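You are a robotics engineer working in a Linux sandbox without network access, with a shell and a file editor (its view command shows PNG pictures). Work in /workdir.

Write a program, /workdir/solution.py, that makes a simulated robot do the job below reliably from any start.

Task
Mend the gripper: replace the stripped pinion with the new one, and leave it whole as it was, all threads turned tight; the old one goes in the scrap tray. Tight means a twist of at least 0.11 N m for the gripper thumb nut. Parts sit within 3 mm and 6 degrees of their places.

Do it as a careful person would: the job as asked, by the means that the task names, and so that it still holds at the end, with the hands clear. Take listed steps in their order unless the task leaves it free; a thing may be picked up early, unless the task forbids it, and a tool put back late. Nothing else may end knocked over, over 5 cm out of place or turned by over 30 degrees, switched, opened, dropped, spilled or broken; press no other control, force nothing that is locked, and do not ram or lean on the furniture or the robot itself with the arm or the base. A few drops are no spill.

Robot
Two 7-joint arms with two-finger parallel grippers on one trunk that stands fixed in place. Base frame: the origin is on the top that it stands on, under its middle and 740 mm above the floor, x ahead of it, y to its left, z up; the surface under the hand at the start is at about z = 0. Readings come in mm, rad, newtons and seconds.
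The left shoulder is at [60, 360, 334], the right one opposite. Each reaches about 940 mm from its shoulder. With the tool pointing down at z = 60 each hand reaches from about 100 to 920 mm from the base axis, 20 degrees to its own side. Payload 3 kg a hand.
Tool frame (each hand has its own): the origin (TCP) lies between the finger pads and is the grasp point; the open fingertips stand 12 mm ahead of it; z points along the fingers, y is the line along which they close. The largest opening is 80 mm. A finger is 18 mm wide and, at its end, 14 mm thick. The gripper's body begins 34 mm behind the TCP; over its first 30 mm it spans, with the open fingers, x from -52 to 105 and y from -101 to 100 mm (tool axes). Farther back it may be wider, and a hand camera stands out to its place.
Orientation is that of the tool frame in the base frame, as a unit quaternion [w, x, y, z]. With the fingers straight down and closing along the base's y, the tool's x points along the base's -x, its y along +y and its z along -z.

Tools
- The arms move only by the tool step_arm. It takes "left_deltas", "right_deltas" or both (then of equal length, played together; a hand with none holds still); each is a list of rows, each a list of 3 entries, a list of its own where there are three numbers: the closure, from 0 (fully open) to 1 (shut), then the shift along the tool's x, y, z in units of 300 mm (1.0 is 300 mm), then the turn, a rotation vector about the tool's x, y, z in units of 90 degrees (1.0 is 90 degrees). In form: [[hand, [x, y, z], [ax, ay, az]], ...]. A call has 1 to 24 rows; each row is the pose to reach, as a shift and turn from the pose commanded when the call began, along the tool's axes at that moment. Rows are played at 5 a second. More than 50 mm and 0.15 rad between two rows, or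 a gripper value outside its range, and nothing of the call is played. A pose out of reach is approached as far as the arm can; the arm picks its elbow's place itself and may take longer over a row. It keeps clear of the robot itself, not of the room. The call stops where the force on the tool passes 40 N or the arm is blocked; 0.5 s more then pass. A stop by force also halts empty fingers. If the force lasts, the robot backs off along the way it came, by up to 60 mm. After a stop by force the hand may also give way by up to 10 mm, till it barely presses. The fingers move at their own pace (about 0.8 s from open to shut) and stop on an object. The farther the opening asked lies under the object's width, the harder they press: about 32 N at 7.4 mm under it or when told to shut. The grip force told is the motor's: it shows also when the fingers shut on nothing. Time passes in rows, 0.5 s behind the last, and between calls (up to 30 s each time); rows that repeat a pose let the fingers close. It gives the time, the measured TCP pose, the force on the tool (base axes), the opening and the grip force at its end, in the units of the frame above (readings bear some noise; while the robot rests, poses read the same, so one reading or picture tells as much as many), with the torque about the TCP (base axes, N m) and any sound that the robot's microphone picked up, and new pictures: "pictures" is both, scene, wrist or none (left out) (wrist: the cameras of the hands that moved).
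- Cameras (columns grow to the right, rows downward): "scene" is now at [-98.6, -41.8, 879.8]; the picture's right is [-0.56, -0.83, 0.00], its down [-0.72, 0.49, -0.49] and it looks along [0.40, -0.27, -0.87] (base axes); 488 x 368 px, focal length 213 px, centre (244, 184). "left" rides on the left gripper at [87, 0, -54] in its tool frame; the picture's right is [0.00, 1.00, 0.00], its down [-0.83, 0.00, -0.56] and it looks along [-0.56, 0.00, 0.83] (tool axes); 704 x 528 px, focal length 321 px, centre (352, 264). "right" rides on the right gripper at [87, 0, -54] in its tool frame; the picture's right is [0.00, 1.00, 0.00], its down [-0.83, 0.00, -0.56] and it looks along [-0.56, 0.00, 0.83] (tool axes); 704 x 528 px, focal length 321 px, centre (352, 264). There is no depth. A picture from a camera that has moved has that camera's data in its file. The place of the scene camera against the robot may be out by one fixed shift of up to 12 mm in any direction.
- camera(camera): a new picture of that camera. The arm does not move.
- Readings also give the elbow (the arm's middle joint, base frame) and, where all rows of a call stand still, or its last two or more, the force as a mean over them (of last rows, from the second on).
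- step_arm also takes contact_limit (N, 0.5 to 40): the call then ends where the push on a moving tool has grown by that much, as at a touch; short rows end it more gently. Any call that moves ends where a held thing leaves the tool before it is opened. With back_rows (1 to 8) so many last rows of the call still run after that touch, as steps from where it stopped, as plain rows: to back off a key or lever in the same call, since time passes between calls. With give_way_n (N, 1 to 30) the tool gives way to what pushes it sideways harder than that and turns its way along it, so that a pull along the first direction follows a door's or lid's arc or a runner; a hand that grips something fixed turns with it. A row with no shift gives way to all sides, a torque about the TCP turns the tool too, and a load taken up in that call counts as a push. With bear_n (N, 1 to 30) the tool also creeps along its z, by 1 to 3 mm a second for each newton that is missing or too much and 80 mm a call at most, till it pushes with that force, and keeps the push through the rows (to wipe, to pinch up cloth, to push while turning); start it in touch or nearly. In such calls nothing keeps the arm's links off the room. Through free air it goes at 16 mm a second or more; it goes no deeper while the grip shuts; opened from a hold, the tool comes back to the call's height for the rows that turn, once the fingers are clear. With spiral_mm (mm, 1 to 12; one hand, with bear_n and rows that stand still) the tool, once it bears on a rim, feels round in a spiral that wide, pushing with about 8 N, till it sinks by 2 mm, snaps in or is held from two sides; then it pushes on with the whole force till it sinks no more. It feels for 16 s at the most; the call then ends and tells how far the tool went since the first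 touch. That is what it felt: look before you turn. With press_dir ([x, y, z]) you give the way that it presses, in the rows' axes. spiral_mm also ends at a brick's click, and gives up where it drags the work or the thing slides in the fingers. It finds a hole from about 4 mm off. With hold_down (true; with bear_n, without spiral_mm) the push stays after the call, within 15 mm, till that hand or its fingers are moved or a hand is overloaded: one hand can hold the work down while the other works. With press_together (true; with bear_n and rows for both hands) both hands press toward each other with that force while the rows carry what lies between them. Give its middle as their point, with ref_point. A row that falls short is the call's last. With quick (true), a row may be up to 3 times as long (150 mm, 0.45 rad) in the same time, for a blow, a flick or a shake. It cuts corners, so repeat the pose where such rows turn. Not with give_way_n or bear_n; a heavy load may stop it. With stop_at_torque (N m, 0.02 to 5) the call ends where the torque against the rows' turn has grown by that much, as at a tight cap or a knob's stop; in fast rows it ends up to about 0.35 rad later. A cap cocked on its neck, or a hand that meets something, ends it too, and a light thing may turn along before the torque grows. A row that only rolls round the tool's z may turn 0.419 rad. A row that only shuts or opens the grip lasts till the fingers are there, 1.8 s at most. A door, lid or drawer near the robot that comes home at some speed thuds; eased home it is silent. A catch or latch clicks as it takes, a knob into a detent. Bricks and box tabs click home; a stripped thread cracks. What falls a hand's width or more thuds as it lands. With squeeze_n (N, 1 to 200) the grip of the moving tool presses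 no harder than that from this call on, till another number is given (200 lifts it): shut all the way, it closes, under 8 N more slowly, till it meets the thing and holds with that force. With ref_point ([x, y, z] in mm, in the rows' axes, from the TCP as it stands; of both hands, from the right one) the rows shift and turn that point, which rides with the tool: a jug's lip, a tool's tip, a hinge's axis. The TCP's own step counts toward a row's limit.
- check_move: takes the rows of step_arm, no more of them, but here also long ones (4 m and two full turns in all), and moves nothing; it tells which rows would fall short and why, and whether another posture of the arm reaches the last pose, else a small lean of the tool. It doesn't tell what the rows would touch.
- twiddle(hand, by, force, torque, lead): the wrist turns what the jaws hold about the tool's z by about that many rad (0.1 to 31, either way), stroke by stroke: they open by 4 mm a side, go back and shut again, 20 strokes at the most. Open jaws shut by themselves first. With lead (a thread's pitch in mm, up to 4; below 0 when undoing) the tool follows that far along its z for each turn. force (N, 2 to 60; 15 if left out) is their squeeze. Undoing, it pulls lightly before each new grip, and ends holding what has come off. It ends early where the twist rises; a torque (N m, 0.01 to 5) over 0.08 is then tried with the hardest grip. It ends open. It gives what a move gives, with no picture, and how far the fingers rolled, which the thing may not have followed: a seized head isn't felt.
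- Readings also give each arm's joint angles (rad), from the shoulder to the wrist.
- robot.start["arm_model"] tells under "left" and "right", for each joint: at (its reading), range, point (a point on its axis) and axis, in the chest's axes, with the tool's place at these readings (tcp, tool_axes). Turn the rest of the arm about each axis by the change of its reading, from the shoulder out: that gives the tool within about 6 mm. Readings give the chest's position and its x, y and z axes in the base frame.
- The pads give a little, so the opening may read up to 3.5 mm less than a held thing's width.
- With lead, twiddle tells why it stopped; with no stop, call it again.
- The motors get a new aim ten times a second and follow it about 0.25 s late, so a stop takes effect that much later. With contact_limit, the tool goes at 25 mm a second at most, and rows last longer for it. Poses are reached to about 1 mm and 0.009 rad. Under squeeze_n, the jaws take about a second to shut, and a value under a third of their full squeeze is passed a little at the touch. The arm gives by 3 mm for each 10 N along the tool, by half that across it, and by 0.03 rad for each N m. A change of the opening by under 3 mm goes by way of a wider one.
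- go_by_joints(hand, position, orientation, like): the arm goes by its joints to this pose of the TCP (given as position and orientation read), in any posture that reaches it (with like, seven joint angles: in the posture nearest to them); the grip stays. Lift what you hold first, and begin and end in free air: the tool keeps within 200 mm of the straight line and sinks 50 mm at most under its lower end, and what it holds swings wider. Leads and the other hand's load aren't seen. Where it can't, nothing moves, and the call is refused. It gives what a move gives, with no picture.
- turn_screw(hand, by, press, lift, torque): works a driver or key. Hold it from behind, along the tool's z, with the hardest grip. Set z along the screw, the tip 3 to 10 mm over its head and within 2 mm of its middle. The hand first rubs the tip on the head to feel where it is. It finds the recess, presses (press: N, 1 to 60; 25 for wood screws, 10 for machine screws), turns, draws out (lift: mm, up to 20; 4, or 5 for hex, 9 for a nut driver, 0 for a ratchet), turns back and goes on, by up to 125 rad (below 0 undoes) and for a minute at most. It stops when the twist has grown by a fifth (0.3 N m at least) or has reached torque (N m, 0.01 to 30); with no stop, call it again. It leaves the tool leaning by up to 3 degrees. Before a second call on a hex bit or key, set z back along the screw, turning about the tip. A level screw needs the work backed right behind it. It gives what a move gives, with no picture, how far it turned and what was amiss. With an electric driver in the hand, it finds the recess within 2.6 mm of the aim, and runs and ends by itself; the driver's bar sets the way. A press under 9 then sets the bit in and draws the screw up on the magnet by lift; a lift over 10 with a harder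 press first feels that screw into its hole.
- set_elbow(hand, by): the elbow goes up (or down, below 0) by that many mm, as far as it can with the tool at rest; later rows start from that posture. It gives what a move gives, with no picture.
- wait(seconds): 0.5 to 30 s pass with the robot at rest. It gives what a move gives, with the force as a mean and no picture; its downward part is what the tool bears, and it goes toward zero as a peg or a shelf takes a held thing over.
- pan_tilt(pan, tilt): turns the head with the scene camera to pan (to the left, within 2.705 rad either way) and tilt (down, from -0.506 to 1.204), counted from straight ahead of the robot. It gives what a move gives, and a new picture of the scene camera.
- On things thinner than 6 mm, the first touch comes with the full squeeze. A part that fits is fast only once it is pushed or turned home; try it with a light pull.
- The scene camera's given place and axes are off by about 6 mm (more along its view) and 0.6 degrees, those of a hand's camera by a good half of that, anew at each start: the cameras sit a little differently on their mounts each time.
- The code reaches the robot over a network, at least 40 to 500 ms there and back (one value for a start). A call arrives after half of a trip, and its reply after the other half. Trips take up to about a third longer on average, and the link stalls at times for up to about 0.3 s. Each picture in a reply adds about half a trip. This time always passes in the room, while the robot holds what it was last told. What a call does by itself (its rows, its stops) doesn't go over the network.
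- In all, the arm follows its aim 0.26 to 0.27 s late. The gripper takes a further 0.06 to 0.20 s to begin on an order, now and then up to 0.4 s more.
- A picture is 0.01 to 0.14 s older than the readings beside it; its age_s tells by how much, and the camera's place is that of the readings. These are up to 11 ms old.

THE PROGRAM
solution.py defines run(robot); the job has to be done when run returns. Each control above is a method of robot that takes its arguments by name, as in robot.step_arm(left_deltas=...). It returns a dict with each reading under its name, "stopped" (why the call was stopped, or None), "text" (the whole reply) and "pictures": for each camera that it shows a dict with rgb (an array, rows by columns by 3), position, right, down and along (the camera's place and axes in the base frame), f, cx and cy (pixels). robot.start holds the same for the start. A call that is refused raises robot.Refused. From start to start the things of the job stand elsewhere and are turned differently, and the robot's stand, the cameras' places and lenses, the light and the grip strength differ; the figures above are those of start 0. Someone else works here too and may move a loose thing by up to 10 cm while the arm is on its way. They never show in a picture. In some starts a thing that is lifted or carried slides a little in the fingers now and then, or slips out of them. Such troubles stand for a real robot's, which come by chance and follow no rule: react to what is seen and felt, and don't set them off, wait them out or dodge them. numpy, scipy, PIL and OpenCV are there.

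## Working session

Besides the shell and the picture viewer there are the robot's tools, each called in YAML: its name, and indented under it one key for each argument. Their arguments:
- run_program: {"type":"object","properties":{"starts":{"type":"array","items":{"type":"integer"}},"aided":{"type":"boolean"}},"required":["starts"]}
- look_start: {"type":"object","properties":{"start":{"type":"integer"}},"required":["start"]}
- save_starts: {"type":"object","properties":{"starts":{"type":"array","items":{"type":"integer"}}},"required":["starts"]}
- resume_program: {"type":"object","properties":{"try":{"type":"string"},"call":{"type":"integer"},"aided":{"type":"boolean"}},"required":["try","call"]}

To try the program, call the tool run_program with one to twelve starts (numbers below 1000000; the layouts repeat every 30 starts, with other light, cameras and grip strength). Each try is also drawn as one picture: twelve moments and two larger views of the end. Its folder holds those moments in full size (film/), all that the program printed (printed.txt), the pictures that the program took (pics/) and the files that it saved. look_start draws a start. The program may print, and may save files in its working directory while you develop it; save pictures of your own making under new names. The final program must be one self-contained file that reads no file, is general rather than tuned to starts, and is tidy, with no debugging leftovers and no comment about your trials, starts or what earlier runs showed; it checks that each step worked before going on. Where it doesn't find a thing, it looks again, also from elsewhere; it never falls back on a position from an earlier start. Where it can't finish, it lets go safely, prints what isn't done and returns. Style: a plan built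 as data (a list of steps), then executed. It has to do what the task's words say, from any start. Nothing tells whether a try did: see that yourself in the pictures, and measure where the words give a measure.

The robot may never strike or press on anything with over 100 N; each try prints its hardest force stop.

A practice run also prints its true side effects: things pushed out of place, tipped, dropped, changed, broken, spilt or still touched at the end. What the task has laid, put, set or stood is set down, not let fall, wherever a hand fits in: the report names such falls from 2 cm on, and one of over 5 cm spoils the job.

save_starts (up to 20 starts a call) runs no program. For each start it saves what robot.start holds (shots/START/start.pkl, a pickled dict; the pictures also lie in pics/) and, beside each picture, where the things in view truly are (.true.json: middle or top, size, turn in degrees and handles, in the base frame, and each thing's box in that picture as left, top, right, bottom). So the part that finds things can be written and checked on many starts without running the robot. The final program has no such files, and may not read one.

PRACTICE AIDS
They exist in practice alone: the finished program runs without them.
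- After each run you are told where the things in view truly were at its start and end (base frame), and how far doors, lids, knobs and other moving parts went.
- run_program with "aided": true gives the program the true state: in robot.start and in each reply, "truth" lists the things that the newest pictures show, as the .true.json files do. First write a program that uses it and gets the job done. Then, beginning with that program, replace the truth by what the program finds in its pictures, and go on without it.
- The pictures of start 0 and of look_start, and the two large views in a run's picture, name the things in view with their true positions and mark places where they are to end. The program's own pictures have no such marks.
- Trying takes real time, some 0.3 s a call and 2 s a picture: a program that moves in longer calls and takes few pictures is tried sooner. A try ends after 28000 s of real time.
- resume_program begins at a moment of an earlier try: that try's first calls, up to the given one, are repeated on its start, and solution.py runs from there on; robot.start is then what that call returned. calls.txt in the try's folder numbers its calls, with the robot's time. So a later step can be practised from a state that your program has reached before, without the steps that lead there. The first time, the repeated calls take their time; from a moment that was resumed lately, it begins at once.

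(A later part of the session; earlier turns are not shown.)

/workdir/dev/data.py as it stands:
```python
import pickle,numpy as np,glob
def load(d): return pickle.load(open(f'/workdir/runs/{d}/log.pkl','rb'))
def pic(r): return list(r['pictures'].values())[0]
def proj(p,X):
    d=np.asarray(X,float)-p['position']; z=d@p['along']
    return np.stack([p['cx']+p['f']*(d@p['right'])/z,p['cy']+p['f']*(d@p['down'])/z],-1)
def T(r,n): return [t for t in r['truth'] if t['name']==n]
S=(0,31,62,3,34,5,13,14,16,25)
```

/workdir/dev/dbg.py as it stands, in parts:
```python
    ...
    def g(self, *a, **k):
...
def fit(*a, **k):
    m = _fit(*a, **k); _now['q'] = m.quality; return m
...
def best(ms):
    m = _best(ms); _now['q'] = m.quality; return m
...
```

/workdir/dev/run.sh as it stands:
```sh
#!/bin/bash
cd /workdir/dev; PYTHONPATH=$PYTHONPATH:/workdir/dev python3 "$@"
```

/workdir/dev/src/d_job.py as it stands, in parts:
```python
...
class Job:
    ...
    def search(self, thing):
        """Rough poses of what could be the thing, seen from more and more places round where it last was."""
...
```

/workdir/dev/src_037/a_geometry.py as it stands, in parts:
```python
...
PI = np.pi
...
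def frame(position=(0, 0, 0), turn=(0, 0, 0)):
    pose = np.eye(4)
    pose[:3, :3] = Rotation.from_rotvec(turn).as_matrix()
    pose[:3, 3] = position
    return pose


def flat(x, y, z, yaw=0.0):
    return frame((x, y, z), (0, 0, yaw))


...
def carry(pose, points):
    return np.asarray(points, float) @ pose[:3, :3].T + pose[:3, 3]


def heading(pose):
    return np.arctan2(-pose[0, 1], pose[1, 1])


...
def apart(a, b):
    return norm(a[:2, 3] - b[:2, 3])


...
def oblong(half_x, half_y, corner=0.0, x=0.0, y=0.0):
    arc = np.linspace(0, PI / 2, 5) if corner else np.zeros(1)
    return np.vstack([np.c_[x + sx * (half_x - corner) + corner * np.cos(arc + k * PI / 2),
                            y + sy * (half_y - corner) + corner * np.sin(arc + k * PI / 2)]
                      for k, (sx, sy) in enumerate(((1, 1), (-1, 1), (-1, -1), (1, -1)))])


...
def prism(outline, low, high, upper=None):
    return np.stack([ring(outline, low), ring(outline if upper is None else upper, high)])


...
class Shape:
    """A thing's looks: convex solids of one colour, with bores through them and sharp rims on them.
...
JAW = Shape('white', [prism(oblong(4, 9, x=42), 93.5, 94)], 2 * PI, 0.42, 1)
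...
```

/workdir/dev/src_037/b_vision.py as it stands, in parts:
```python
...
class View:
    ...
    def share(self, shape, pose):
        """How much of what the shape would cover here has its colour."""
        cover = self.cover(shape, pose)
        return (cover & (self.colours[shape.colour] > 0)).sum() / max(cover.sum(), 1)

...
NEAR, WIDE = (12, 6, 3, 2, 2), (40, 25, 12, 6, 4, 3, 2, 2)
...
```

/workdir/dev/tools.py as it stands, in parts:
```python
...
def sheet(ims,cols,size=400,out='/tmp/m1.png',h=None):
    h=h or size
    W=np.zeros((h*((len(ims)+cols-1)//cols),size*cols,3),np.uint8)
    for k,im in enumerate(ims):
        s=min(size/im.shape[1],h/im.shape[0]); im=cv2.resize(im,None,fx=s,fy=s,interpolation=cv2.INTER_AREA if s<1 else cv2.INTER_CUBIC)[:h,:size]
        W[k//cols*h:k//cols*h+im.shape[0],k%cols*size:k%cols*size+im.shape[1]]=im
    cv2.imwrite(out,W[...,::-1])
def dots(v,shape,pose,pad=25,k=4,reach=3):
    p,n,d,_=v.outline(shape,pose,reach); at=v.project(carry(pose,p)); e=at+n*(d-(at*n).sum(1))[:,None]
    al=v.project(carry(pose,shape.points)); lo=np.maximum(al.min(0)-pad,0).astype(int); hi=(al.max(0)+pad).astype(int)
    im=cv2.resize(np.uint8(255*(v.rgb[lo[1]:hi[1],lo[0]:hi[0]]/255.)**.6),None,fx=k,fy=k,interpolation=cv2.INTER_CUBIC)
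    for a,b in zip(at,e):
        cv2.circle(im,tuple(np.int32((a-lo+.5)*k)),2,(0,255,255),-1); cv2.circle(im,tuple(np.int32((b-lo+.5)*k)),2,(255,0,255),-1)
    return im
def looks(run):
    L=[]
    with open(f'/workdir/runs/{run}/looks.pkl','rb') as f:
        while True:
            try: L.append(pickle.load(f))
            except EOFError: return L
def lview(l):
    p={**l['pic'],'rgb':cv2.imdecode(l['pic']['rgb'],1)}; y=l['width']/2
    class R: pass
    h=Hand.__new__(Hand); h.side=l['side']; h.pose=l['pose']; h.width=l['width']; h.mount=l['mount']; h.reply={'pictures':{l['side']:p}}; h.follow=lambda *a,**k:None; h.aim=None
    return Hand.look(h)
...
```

```bash
cd /workdir/dev; grep -n "STEP take off the bearing" ../runs/038_start1212/out.txt | head -3; awk '/STEP take off the bearing/{on=1} on' ../runs/038_start1212/out.txt | grep -v "   x " | sed 's/   */ /g' | cut -c1-190 | head -24; echo ...; tail -32 ../runs/038_start1212/out.txt | sed 's/   */ /g' | cut -c1-190 | head -14; grep -n "jaw_places" ../runs/038_start1214/out.txt | head -8; grep -B2 "jaw_places.*-11.3" ../runs/038_start1214/out.txt | cut -c1-160; cat t42.py
```

```text
46: 486.0 c346   STEP take off the bearing bridge [1.861, 0.258, -0.78]
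57: 516.4 c371   STEP take off the bearing bridge [0.002, -0.49, -0.002]
83: 682.5 c451   STEP take off the bearing bridge [-0.014, -0.489, 0.01]
 486.0 c346 STEP take off the bearing bridge [1.861, 0.258, -0.78]
 486.0 c346 remove bearing bridge
 486.0 c346 take_out bearing bridge
 489.6 c350 track gripper housing . -> True q0.60 #21 (304.2 -69.2 0.0 y80.7 t0) err[ 0.2 0.8 -0. ] y1 T0 jaws[-13.3, 12.6]
 507.0 c364 lift bearing bridge (304.2 -69.2 47.0 y170.7 t0) -> None w26.8 hold[27.2 0. 15.5] inhand0 lean0
 507.0 c364 put_down 
 510.5 c367 ! {} row 11 (left hand): the held thing left the tool; t [370.4, -26.6, 180.8] yaw -0.27 F [-0.2, -0.2, -0.2] w 18.8
 510.5 c367 FAULT take off the bearing bridge the bearing bridge slipped out of the fingers [1.85, 0.14, -0.946, 2.405, 0.187, 0.658, 0.489]
 510.5 c367 recover 
 512.0 c368 retreat 
 516.4 c371 joints [1.075, -0.815, -0.86, 2.396, -0.593, 1.389, 0.529] [0.002, -0.49, -0.002, 2.438, 0.002, 1.192, -0.002] 
 516.4 c371 STEP take off the bearing bridge [0.002, -0.49, -0.002]
 516.4 c371 remove bearing bridge
 516.4 c371 find bearing bridge
 550.2 c389 track gripper housing . -> True q0.75 #27 (304.0 -69.3 0.0 y80.9 t0) err[-0. -0.3 -0. ] y1 T0 jaws[-13.1, 13.8]
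 550.2 c389 examine bearing bridge [ 337.2 -108.3 39.9] -> True q0.42 #27 (353.0 -119.9 0.0 y-116.5 t0) err[ 0. 0.1 -0.2] y1 T0 rel[-42. -56. 4.] 
 550.2 c389 examine bearing bridge [370.4 -26.6 0. ] -> True q0.42 #27 (353.0 -119.9 0.0 y-116.5 t0) err[ 0. 0.1 -0.2] y1 T0 rel[-42. -56. 4.] 
 550.2 c389 pick_up bearing bridge
 550.2 c389 retreat 
 569.0 c392 joints [-0.387, -0.522, 0.335, 2.435, 0.178, 1.211, -0.152] [-0.002, -0.487, 0.002, 2.433, -0.002, 1.196, 0.003] 
 589.6 c396 calibrate 
 594.3 c399 track gripper housing . -> True q0.70 #28 (306.7 -62.8 0.0 y80.7 t0) err[ 2.7 6.2 -0. ] y1 T0 jaws[-20.0, 6.9]
 610.1 c412 -> None right q0.79 #33 [ 0. -3.7 -7. ] [-0.1 -0.2 -0.1] err[-0.1 0.8 -0. ] y1 T0
 610.1 c412 pick_up bearing bridge
...
1742.2 c1015 x : row 15 (row 15: the arm is stretched; short by 10.0 mm and 0.0 rad; no clear posture reaches the last pose from here; it d
1765.1 c1030 track gripper housing . -> True q0.81 #165 (301.5 -83.1 0.0 y80.8 t0) err[ 0.5 -0.1 -0. ] y1 T0 jaws[-13.4, 15.6]
1765.1 c1030 examine bearing bridge [ 322.3 -126.9 0. ] -> True q0.81 #165 (353.6 -119.2 8.2 y-117.9 t30) err[0.2 0.8 7.6] y1 T0 rel[-29. -59. 4.] 
1765.1 c1030 pick_up bearing bridge
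1765.1 c1030 retreat 
1774.4 c1033 joints [-2.241, 0.702, 2.393, 2.414, -0.469, 1.307, 0.421] [-1.499, 0.473, 1.805, 2.054, -0.15, 1.515, -0.093] stopped (left hand): the arm was blocked (hand on something outsid
1774.4 c1033 retreat 
1774.4 c1033 FAULT take off the bearing bridge the arm finds no way up [-1.499, 0.473, 1.805, 2.054, -0.15, 1.515, -0.093]
1774.4 c1033 recover 
1780.4 c1034 retreat 
1780.4 c1034 FAULT free the hand the arm finds no way up [-1.499, 0.471, 1.803, 2.053, -0.15, 1.517, -0.093]
1780.4 c1034 recover 
1781.4 c1035 retreat 
1781.4 c1035 FAULT free the hand the arm finds no way up [-1.499, 0.471, 1.803, 2.053, -0.15, 1.517, -0.093]
11:  55.5 c41     jaw_places  -> [-0.2  0. ] 
47: 679.0 c550    jaw_places  -> [ 0.2 -0.9] 
75: 765.1 c619     jaw_places  -> [-11.3  -0.8] 
79: 788.4 c641     jaw_places  -> [11.6 -0.8] 
83: 811.1 c662     jaw_places  -> [-11.8  -0.9] 
87: 831.2 c680     jaw_places  -> [11.4 -0.9] 
91: 856.5 c704     jaw_places  -> [-12.5  -0.7] 
106: 906.9 c735     jaw_places  -> [-0.9 -1.2] 
 758.5 c615    restore 
 765.1 c619      track gripper housing . -> True q0.76 #32 (402.9 -161.7 0.0 y85.7 t0) err[-0.1  0.3  0. ] y-0 T0 jaws[-11.9, 14.4]
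 765.1 c619     jaw_places  -> [-11.3  -0.8] 
from tools import *
import types
def job_at(run,call,start=3):
    d=pickle.load(open(f'/workdir/shots/{start}/start.pkl','rb'))
    class R:
        start=d; Refused=KeyError
        def check_move(s,**k): return {'text':'every row is in reach'}
    job=Job(R())
    with open(f'/workdir/runs/{run}/states.pkl','rb') as f:
        bench=pickle.load(f)
        while True:
            c,title,st=pickle.load(f)
            if c==call: break
    job.bench=Bench.__new__(Bench); job.bench.__dict__.update(bench)
    for h,x in zip(job.hands,st['hands']):
        h.__dict__.update(x); h.load=next((p for p in job.parts if p.name==x['load']),None)
    job.hand,job.worker=(next((h for h in job.hands if h.side==st[k]),None) for k in ('hand','worker'))
    job.housing.pose,job.tray.pose=st['housing'],st['tray']
    for p,x in zip(job.parts,st['parts']): p.__dict__.update(x)
    job.__dict__.update(st['job']); return job
if __name__=='__main__':
    job=job_at('031_start33',166); h=job.hand; nut=job.nuts[1]
    job.housing.pose=flat(314.5,51.9,0,np.radians(110.1))
    h.load=nut; nut.fitted=False; h.held=23; h.hold=inv(pointing((0,0,18),0)); h.aim=pointing((353.6,64.6,97),np.radians(54.5))
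    for spot in job.spots(nut,h):
        goal=job.choose([h.standing(spot,y,0) for y in np.arange(16)*PI/8],35,margin=15)
        print(spot[:2,3],goal is not None)
        if goal is not None: break
    path=job.way(job.hover(goal),23); tops=job.obstacles()
    for p in path: print(p[:3,3],round(heading(p),2),carry(inv(job.housing.pose),p[:3,3]),round(h.clearance(p,23,tops),1))
```

```bash
cd /workdir/dev; awk '$1>=1700 && $1<=1776' ../runs/038_start1212/out.txt | sed 's/   */ /g' | cut -c1-230 | tail -22; grep -nE "^10(2[6-9]|3[0-4])\b" ../runs/038_start1212/calls.txt | cut -c1-260; cat > t50.py <<'E'
from tools import *
L=looks('038_start1212'); ims=[]
for n in (27,165):
    l=[l for l in L if l['n']==n][0]; ims.append(cv2.imdecode(l['pic']['rgb'],1)); print(n,l['pose'][:3,3],heading(l['pose']))
L=looks('038_start1214')
for n in (32,):
    l=[l for l in L if l['n']==n][0]; ims.append(cv2.imdecode(l['pic']['rgb'],1))
ims.append(cv2.imread('/workdir/runs/038_start1212/film/'+sorted(__import__('os').listdir('/workdir/runs/038_start1212/film'))[-1])[...,::-1])
sheet(ims,2,704,h=528)
E
./run.sh t50.py
```

```text
1732.5 c1006 examine bearing bridge [268.9 -71.7 0. ] -> False q0.11 #159 (353.4 -120.3 0.0 y-117.1 t0) err[-1.6 0.7 -0.1] y2 T0 rel[-29. -59. 4.] 
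1742.2 c1010 x : row 15 (row 15: the arm is stretched; short by 10.0 mm and 0.017 rad; no clear posture reaches the last pose from here; it
1742.2 c1011 x : row 15 (row 15: the arm is stretched; short by 10.0 mm and 0.0 rad; no clear posture reaches the last pose from here; it d
1742.2 c1012 x : row 15 (row 15: the arm is stretched; short by 10.0 mm and 0.0 rad; no clear posture reaches the last pose from here; it d
1742.2 c1013 x : row 15 (row 15: the arm is stretched; short by 10.0 mm and 0.0 rad; no clear posture reaches the last pose from here; it d
1742.2 c1014 x : row 15 (row 15: the arm is stretched; short by 10.0 mm and 0.017 rad; no clear posture reaches the last pose from here; it
1742.2 c1015 x : row 15 (row 15: the arm is stretched; short by 10.0 mm and 0.0 rad; no clear posture reaches the last pose from here; it d
1765.1 c1030 track gripper housing . -> True q0.81 #165 (301.5 -83.1 0.0 y80.8 t0) err[ 0.5 -0.1 -0. ] y1 T0 jaws[-13.4, 15.6]
1765.1 c1030 examine bearing bridge [ 322.3 -126.9 0. ] -> True q0.81 #165 (353.6 -119.2 8.2 y-117.9 t30) err[0.2 0.8 7.6] y1 T0 rel[-29. -59. 4.] 
1765.1 c1030 pick_up bearing bridge
1765.1 c1030 retreat 
1774.4 c1033 joints [-2.241, 0.702, 2.393, 2.414, -0.469, 1.307, 0.421] [-1.499, 0.473, 1.805, 2.054, -0.15, 1.515, -0.093] stopped (left hand): the arm was blocked (hand on something outside); the commanded pose is now the measur
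1774.4 c1033 retreat 
1774.4 c1033 FAULT take off the bearing bridge the arm finds no way up [-1.499, 0.473, 1.805, 2.054, -0.15, 1.515, -0.093]
1774.4 c1033 recover 
1026:1026 1758.7 s step_arm
1027:1027 1759.7 s step_arm
1028:1028 1760.1 s check_move
1029:1029 1764.1 s step_arm
1030:1030 1765.1 s step_arm
1031:1031 1769.7 s check_move
1032:1032 1774.4 s step_arm
1033:1033 1778.2 s go_by_joints
1034:1034 1780.4 s step_arm
27 [ 337.3 -108.5  150.1] -2.132833133009295
165 [ 322.3 -126.8  150.2] -2.1740352432830106
```

View /tmp/m1.png

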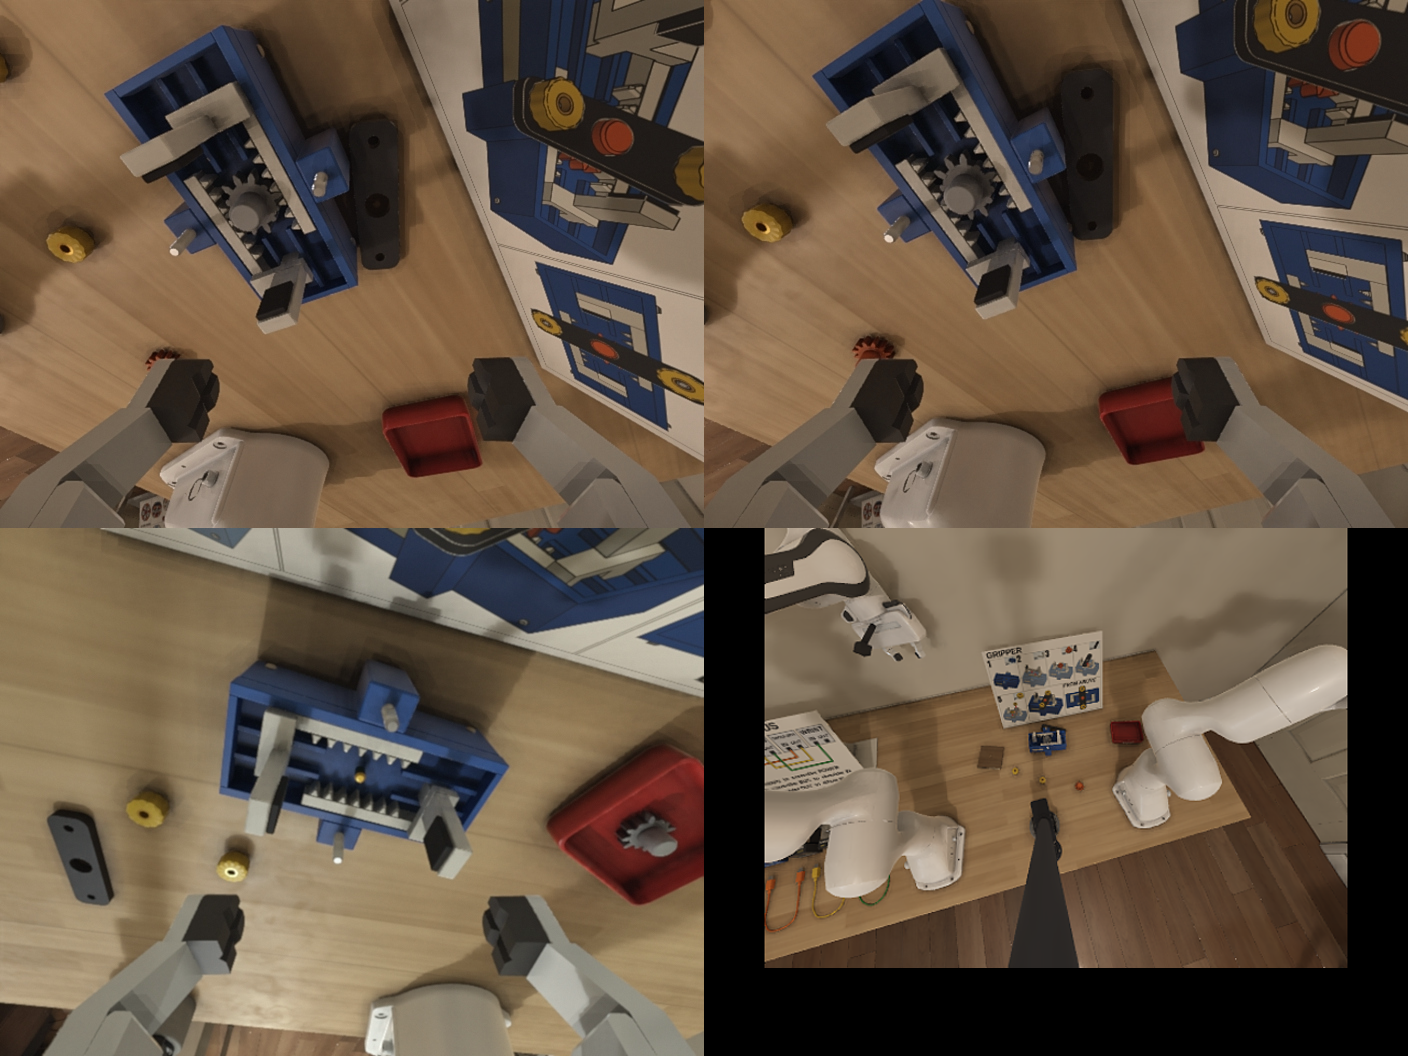

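```bash
cd /workdir/dev; grep -h "   joints.*stopped" ../runs/0[23]*/out.txt | cut -c1-200 | head; grep -l "   joints.*stopped" ../runs/0[23]*/out.txt; grep -h "   joints" ../runs/03*/out.txt | wc -l; cat > t51.py <<'E'
from tools import *
L=looks('038_start1214')
l=[l for l in L if l['n']==32][0]; v=lview(l); H=[m for m in L if m['n']==33][0]['housing']
ims=[]
for yaw in (0,PI):
    track=H@flat(0,0,0,yaw)
    ms=[fit([v], JAW, track @ frame((x, 0, 0)), (3, 0.5, 0, 0, 0, 0), NEAR[1:], track) for x in (0, -3, 3, -6, 6, -10, 10, 14)]
    print([(round((inv(track)@m.pose)[0,3],1),round(m.quality,2)) for m in ms])
    ims+= [dots(v,JAW,ms[0].pose,40,4),dots(v,JAW,best(ms).pose,40,4)]
sheet(ims,4,350)
E
./run.sh t51.py
```

```text
 741.6 c537        joints [2.269, 0.679, -2.412, 2.41, 0.445, 1.304, -0.394] [1.662, 0.518, -1.433, 1.927, -0.047, 1.585, -1.141] stopped (left hand): the force on the tool passed its limit at 40 N (t
 748.8 c540       joints [2.032, 0.85, -2.26, 2.391, 0.62, 1.415, -0.541] [1.773, 0.36, -1.78, 2.075, 0.232, 1.805, -0.253] stopped (left hand): the arm was blocked (hand on something outside); the co
1774.4 c1033        joints [-2.241, 0.702, 2.393, 2.414, -0.469, 1.307, 0.421] [-1.499, 0.473, 1.805, 2.054, -0.15, 1.515, -0.093] stopped (left hand): the arm was blocked (hand on something outside);
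../runs/033_start12/out.txt
../runs/038_start1212/out.txt
506
[(np.float64(0.3), np.float64(0.36)), (np.float64(-3.0), np.float64(0.0)), (np.float64(0.3), np.float64(0.37)), (np.float64(-6.0), np.float64(0.04)), (np.float64(6.0), np.float64(0.0)), (np.float64(-11.3), np.float64(0.5)), (np.float64(11.4), np.float64(0.07)), (np.float64(11.5), np.float64(0.06))]
[(np.float64(-0.8), np.float64(0.82)), (np.float64(-0.8), np.float64(0.82)), (np.float64(-0.8), np.float64(0.82)), (np.float64(-6.0), np.float64(0.06)), (np.float64(5.3), np.float64(0.08)), (np.float64(-10.0), np.float64(0.0)), (np.float64(10.0), np.float64(0.0)), (np.float64(14.0), np.float64(0.0))]
```

View /tmp/m1.png

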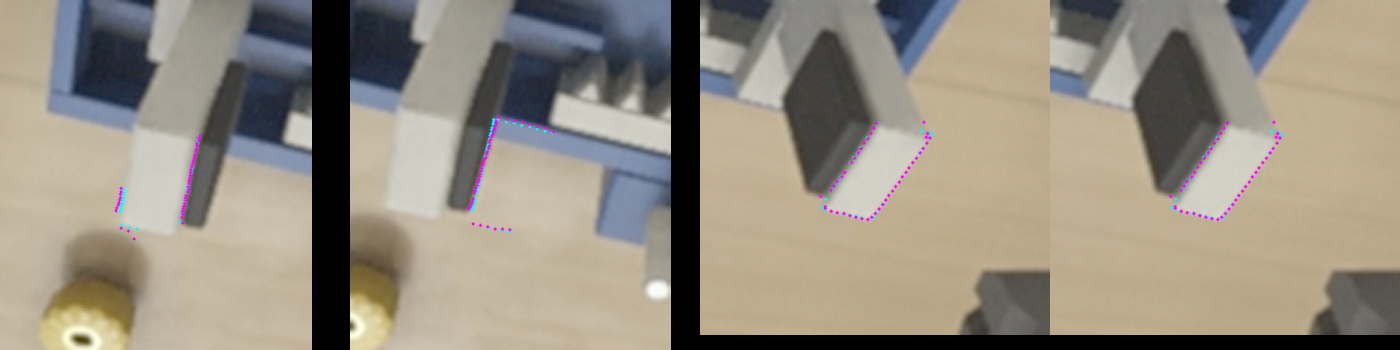

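```bash
cd /workdir/dev; cat > t52.py <<'E'
from tools import *
import os
PAD = Shape('black', [prism(oblong(1, 6, x=36.5), 76, 91)], 2 * PI, 0.5, 3)
rows=[]
for run in sorted(os.listdir('/workdir/runs')):
    if run[:3] not in ('038','037'): continue
    if not os.path.exists(f'/workdir/runs/{run}/looks.pkl'): continue
    L=looks(run); n=0
    for l,m in zip(L,L[1:]):
        H=m['housing']
        if H is None or l['width']<78 or abs(l['pose'][2,3]-135)>2 or apart(l['pose'],H)>12: continue
        n+=1
        if n%2: continue
        v=lview(l)
        js=[t for t in l['truth'] if 'jaw' in t['name']]
        if len(js)<2: continue
        xs=sorted(carry(inv(H),t['centre'])[0] for t in js)
        for k,yaw in enumerate((0,PI)):
            track=H@flat(0,0,0,yaw); true=(xs[1] if k==0 else -xs[0])-13.4
            seen=set()
            for x in (0, -3, 3, -6, 6, -10, 10, 14):
                mm=fit([v], JAW, track @ frame((x, 0, 0)), (3, 0.5, 0, 0, 0, 0), NEAR[1:], track); p=(inv(track)@mm.pose)[0,3]
                if mm.quality>0.3 and round(p) not in seen:
                    seen.add(round(p)); rows.append((run,l['n'],k,round(true,1),round(p,1),round(mm.quality,2),round(v.share(PAD,mm.pose),2)))
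ok=[r for r in rows if abs(r[3]-r[4])<2.5]; bad=[r for r in rows if abs(r[3]-r[4])>=2.5]
print(len(ok),np.percentile([r[6] for r in ok],[0,2,10,50]),np.percentile([r[5] for r in ok],[0,2,10,50]))
print([r for r in ok if r[6]<0.7]); 
for r in bad: print(*r)
E
time ./run.sh t52.py 2>&1 | sed 's/np.float64//g'
```

```text
158 [0.1  0.15 0.86 1.  ] [0.3  0.34 0.46 0.79]
[('038_start1204', 9, 0, (-0.3), (1.6), (0.4), (0.13)), ('038_start1210', 10, 1, (-0.8), (-2.2), (0.42), (0.12)), ('038_start1212', 9, 0, (0.5), (-0.1), (0.45), (0.37)), ('038_start1213', 9, 1, (1.6), (0.1), (0.54), (0.41)), ('038_start1214', 9, 0, (0.2), (-0.1), (0.43), (0.28)), ('038_start1218', 9, 0, (-2.1), (-3.0), (0.35), (0.1)), ('038_start1218', 31, 0, (-3.0), (-2.7), (0.3), (0.27)), ('038_start1226', 9, 0, (3.3), (1.0), (0.47), (0.13))]
038_start1204 9 1 0.8 -4.6 0.87 1.0
038_start1211 9 1 2.5 5.1 0.56 0.92
038_start1214 32 0 1.0 -11.3 0.5 0.1
038_start1214 36 0 -0.1 -11.8 0.5 0.09
038_start1214 40 0 -1.2 -12.6 0.47 0.05
038_start1216 9 0 3.0 -2.5 0.64 0.95
038_start1216 9 1 -3.3 1.0 0.54 0.56
038_start1217 9 0 -6.0 -2.7 0.35 0.12
038_start1218 9 1 2.0 11.5 0.58 0.97
038_start1218 9 1 2.0 11.6 0.57 0.97
038_start1218 31 1 2.0 -7.0 0.37 0.64
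real	0m23.413s
user	0m23.102s
sys	0m0.291s
```

```bash
cd /workdir/dev; cat > t53.py <<'E'
import re,glob,numpy as np
n=0
for f in sorted(glob.glob('/workdir/runs/0[23]*/out.txt')):
    last={}; n+=1; out=[]
    for l in open(f):
        m=re.search(r'ousing\((\S+) (\S+) .*p tray\((\S+) (\S+) .*pinion\((\S+) (\S+)',l)
        if m: g=list(map(float,m.groups())); last={'gripper housing':g[:2],'scrap tray':g[2:4],'new pinion':g[4:]}
        m=re.search(r'(?:track|examine) ([a-z ]+?) (?:\.|\[.*?\]) -> True q\S+ #\d+ \((\S+) (\S+)',l)
        if m:
            p=[float(m[2]),float(m[3])]
            if m[1] in last and np.hypot(*np.subtract(p,last[m[1]]))>35: out.append((m[1][-7:],l.split()[0],int(np.hypot(*np.subtract(p,last[m[1]])))))
            last[m[1]]=p
        m=re.search(r'lift ([a-z ]+?) \(',l)
        if m: last.pop(m[1],None)
    if out: print(f.split('/')[3],out[:3])
print(n)
E
python3 t53.py | cut -c1-150 | tail -40
```

```text
022_start45 [(' bridge', '663.0', 52)]
029_start73 [(' bridge', '525.3', 74)]
030_start7 [('housing', '265.3', 80)]
030_start8 [('umb nut', '487.9', 90)]
031_start33 [('housing', '426.7', 82), ('umb nut', '984.9', 55)]
033_start12 [('umb nut', '488.5', 97), ('umb nut', '575.1', 97)]
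038_start1213 [('umb nut', '649.6', 69)]
75
```

```bash
cd /workdir/dev; for x in "030_start7 265.3" "031_start33 426.7" "038_start1213 649.6" "030_start8 487.9"; do set -- $x; echo "== $1"; grep -v "   x " ../runs/$1/out.txt | awk -v t=$2 '$1<=t+1' | tail -6 | sed 's/   */ /g' | cut -c1-170; done
```

```text
== 030_start7
 256.2 c212 Fz 0.01 z 79.8
 261.1 c215 Fz -0.07 z 83.3
 261.1 c215 is_free -> True depth 7
 263.5 c217 lift first thumb nut (300.2 77.9 65.3 y60.5 t0) -> None w22.7 hold[ 0. 0. 18.] inhand0 lean0
 263.5 c217 STEP fumble first thumb nut 1 [0.532, 0.227, 0.518]
 265.3 c221 track gripper housing . -> True q0.61 #19 (262.0 92.1 0.0 y71.4 t0) err[-0. 1.1 -0. ] y0 T0 jaws[13.2, -15.3]
== 031_start33
 420.6 c307 STEP take off the second thumb nut [0.0, -0.487, 0.0]
 420.6 c307 remove second thumb nut
 420.6 c307 STEP take off the bearing bridge [0.0, -0.487, 0.0]
 420.6 c307 remove bearing bridge
 420.6 c307 take_out bearing bridge
 426.7 c311 track gripper housing . -> True q0.65 #21 (291.2 -27.2 0.0 y72.8 t0) err[-0.8 0.8 -0. ] y-0 T0 jaws[-27.2, 25.9]
== 038_start1213
 616.7 c440 fetch first thumb nut
 616.7 c440 pick_up first thumb nut
 620.6 c444 track first thumb nut . -> False q0.00 #40 (251.4 -1.5 0.0 y34.9 t0) err[-19.6 -66.5 -0. ] y0 T0 
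 620.6 c444 find first thumb nut
 649.6 c462 examine first thumb nut [271.7 64.6 0.2] -> True q0.96 #46 (271.7 64.6 0.0 y41.6 t0) err[ 0.7 -0.4 -0.1] y0 T0 rel[ 79. -133. 8.] 
 649.6 c462 examine first thumb nut [251.4 -1.5 0. ] -> True q0.96 #46 (271.7 64.6 0.0 y41.6 t0) err[ 0.7 -0.4 -0.1] y0 T0 rel[ 79. -133. 8.] 
== 030_start8
 454.2 c333 pick_up first thumb nut
 460.0 c337 track first thumb nut . -> False q0.00 #43 (214.8 40.8 16.7 y-179.7 t179) err[-34.1 83.7 0.8] y0 T180 
 460.0 c337 find first thumb nut
 487.9 c355 track gripper housing . -> True q0.56 #49 (333.0 -120.6 0.0 y95.4 t0) err[-0. 0.4 0. ] y0 T0 jaws[-13.8, 12.8]
 487.9 c355 examine first thumb nut [249.2 -43.6 16.6] -> True q0.56 #49 (249.2 -43.3 16.6 y-179.5 t179) err[ 0.1 -0.3 0.6] y0 T180 rel[85. 76. 8.] 
 487.9 c355 examine first thumb nut [214.8 40.8 16.7] -> True q0.56 #49 (249.2 -43.3 16.6 y-179.5 t179) err[ 0.1 -0.3 0.6] y0 T180 rel[85. 76. 8.] 
```

```bash
cd /workdir/dev; grep -E "track gripper|FAULT|FUMBLE|passed its|blocked|lift " ../runs/031_start33/out.txt | awk '$1<=430' | tail -12 | sed 's/   */ /g' | cut -c1-170;  grep -E "track gripper" ../runs/030_start7/out.txt | awk '$1<=300' | tail -5 | sed 's/   */ /g' | cut -c1-170
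```

```text
 49.4 c33 track gripper housing . -> True q0.64 #11 (316.2 46.4 0.0 y102.9 t0) err[-0.8 0.4 -0. ] y-0 T0 jaws[-14.0, 13.0]
 52.6 c37 track gripper housing . -> True q0.62 #12 (316.2 46.2 0.0 y102.8 t0) err[-0.8 0.2 -0. ] y-0 T0 jaws[-13.9, 13.1]
 79.2 c78 track gripper housing . -> True q0.57 #13 (315.9 47.7 0.0 y102.8 t0) err[-1.1 0.7 -0. ] y-0 T0 jaws[-15.4, 12.6]
 221.6 c157 lift first thumb nut (277.4 37.9 64.1 y152.2 t0) -> None w22.8 hold[-0. 0. 18.] inhand0 lean0
 238.7 c170 track gripper housing . -> True q0.64 #16 (314.4 51.7 0.0 y109.0 t0) err[-0.6 0.7 -0. ] y0 T0 jaws[-13.1, 12.3]
 266.0 c211 track gripper housing . -> True q0.63 #17 (314.5 51.9 0.0 y110.1 t0) err[-0.5 0.9 -0. ] y0 T0 jaws[-13.2, 12.9]
 393.5 c283 lift second thumb nut (353.6 64.6 65.6 y54.5 t0) -> None w22.9 hold[ 0. 0. 18.] inhand0 lean0
 398.0 c286 FAULT take off the second thumb nut stopped in row 17 (right hand): the force on the tool passed its limit at 40 N (the readings are from after the stop); the
 399.3 c289 FAULT free the hand stopped in row 1 (right hand): the force on the tool passed its limit at 45 N (the readings are from after the stop); the commanded pose i
 403.4 c295 FAULT free the hand stopped in row 1 (right hand): the force on the tool passed its limit at 44 N (the readings are from after the stop); the commanded pose i
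 426.7 c311 track gripper housing . -> True q0.65 #21 (291.2 -27.2 0.0 y72.8 t0) err[-0.8 0.8 -0. ] y-0 T0 jaws[-27.2, 25.9]
 429.5 c315 track gripper housing . -> True q0.50 #22 (291.0 -27.7 0.0 y72.8 t0) err[-1. 0.3 -0. ] y-0 T0 jaws[-26.7, 26.4]
 222.3 c170 track gripper housing . -> True q0.61 #17 (337.8 66.4 0.0 y72.1 t0) err[-0.2 0.4 -0. ] y0 T0 jaws[-14.2, 12.9]
 226.9 c174 track gripper housing . -> True q0.67 #18 (338.1 66.4 0.0 y72.0 t0) err[ 0.1 0.4 -0. ] y-0 T0 jaws[-14.3, 12.8]
 265.3 c221 track gripper housing . -> True q0.61 #19 (262.0 92.1 0.0 y71.4 t0) err[-0. 1.1 -0. ] y0 T0 jaws[13.2, -15.3]
 267.7 c225 track gripper housing . -> True q0.62 #20 (261.9 92.2 0.0 y71.4 t0) err[-0.1 1.2 -0. ] y0 T0 jaws[13.2, -15.3]
 293.0 c242 track gripper housing . -> True q0.53 #23 (262.3 91.8 0.0 y71.1 t0) err[ 0.3 0.8 -0. ] y0 T0 jaws[13.5, -15.1]
```

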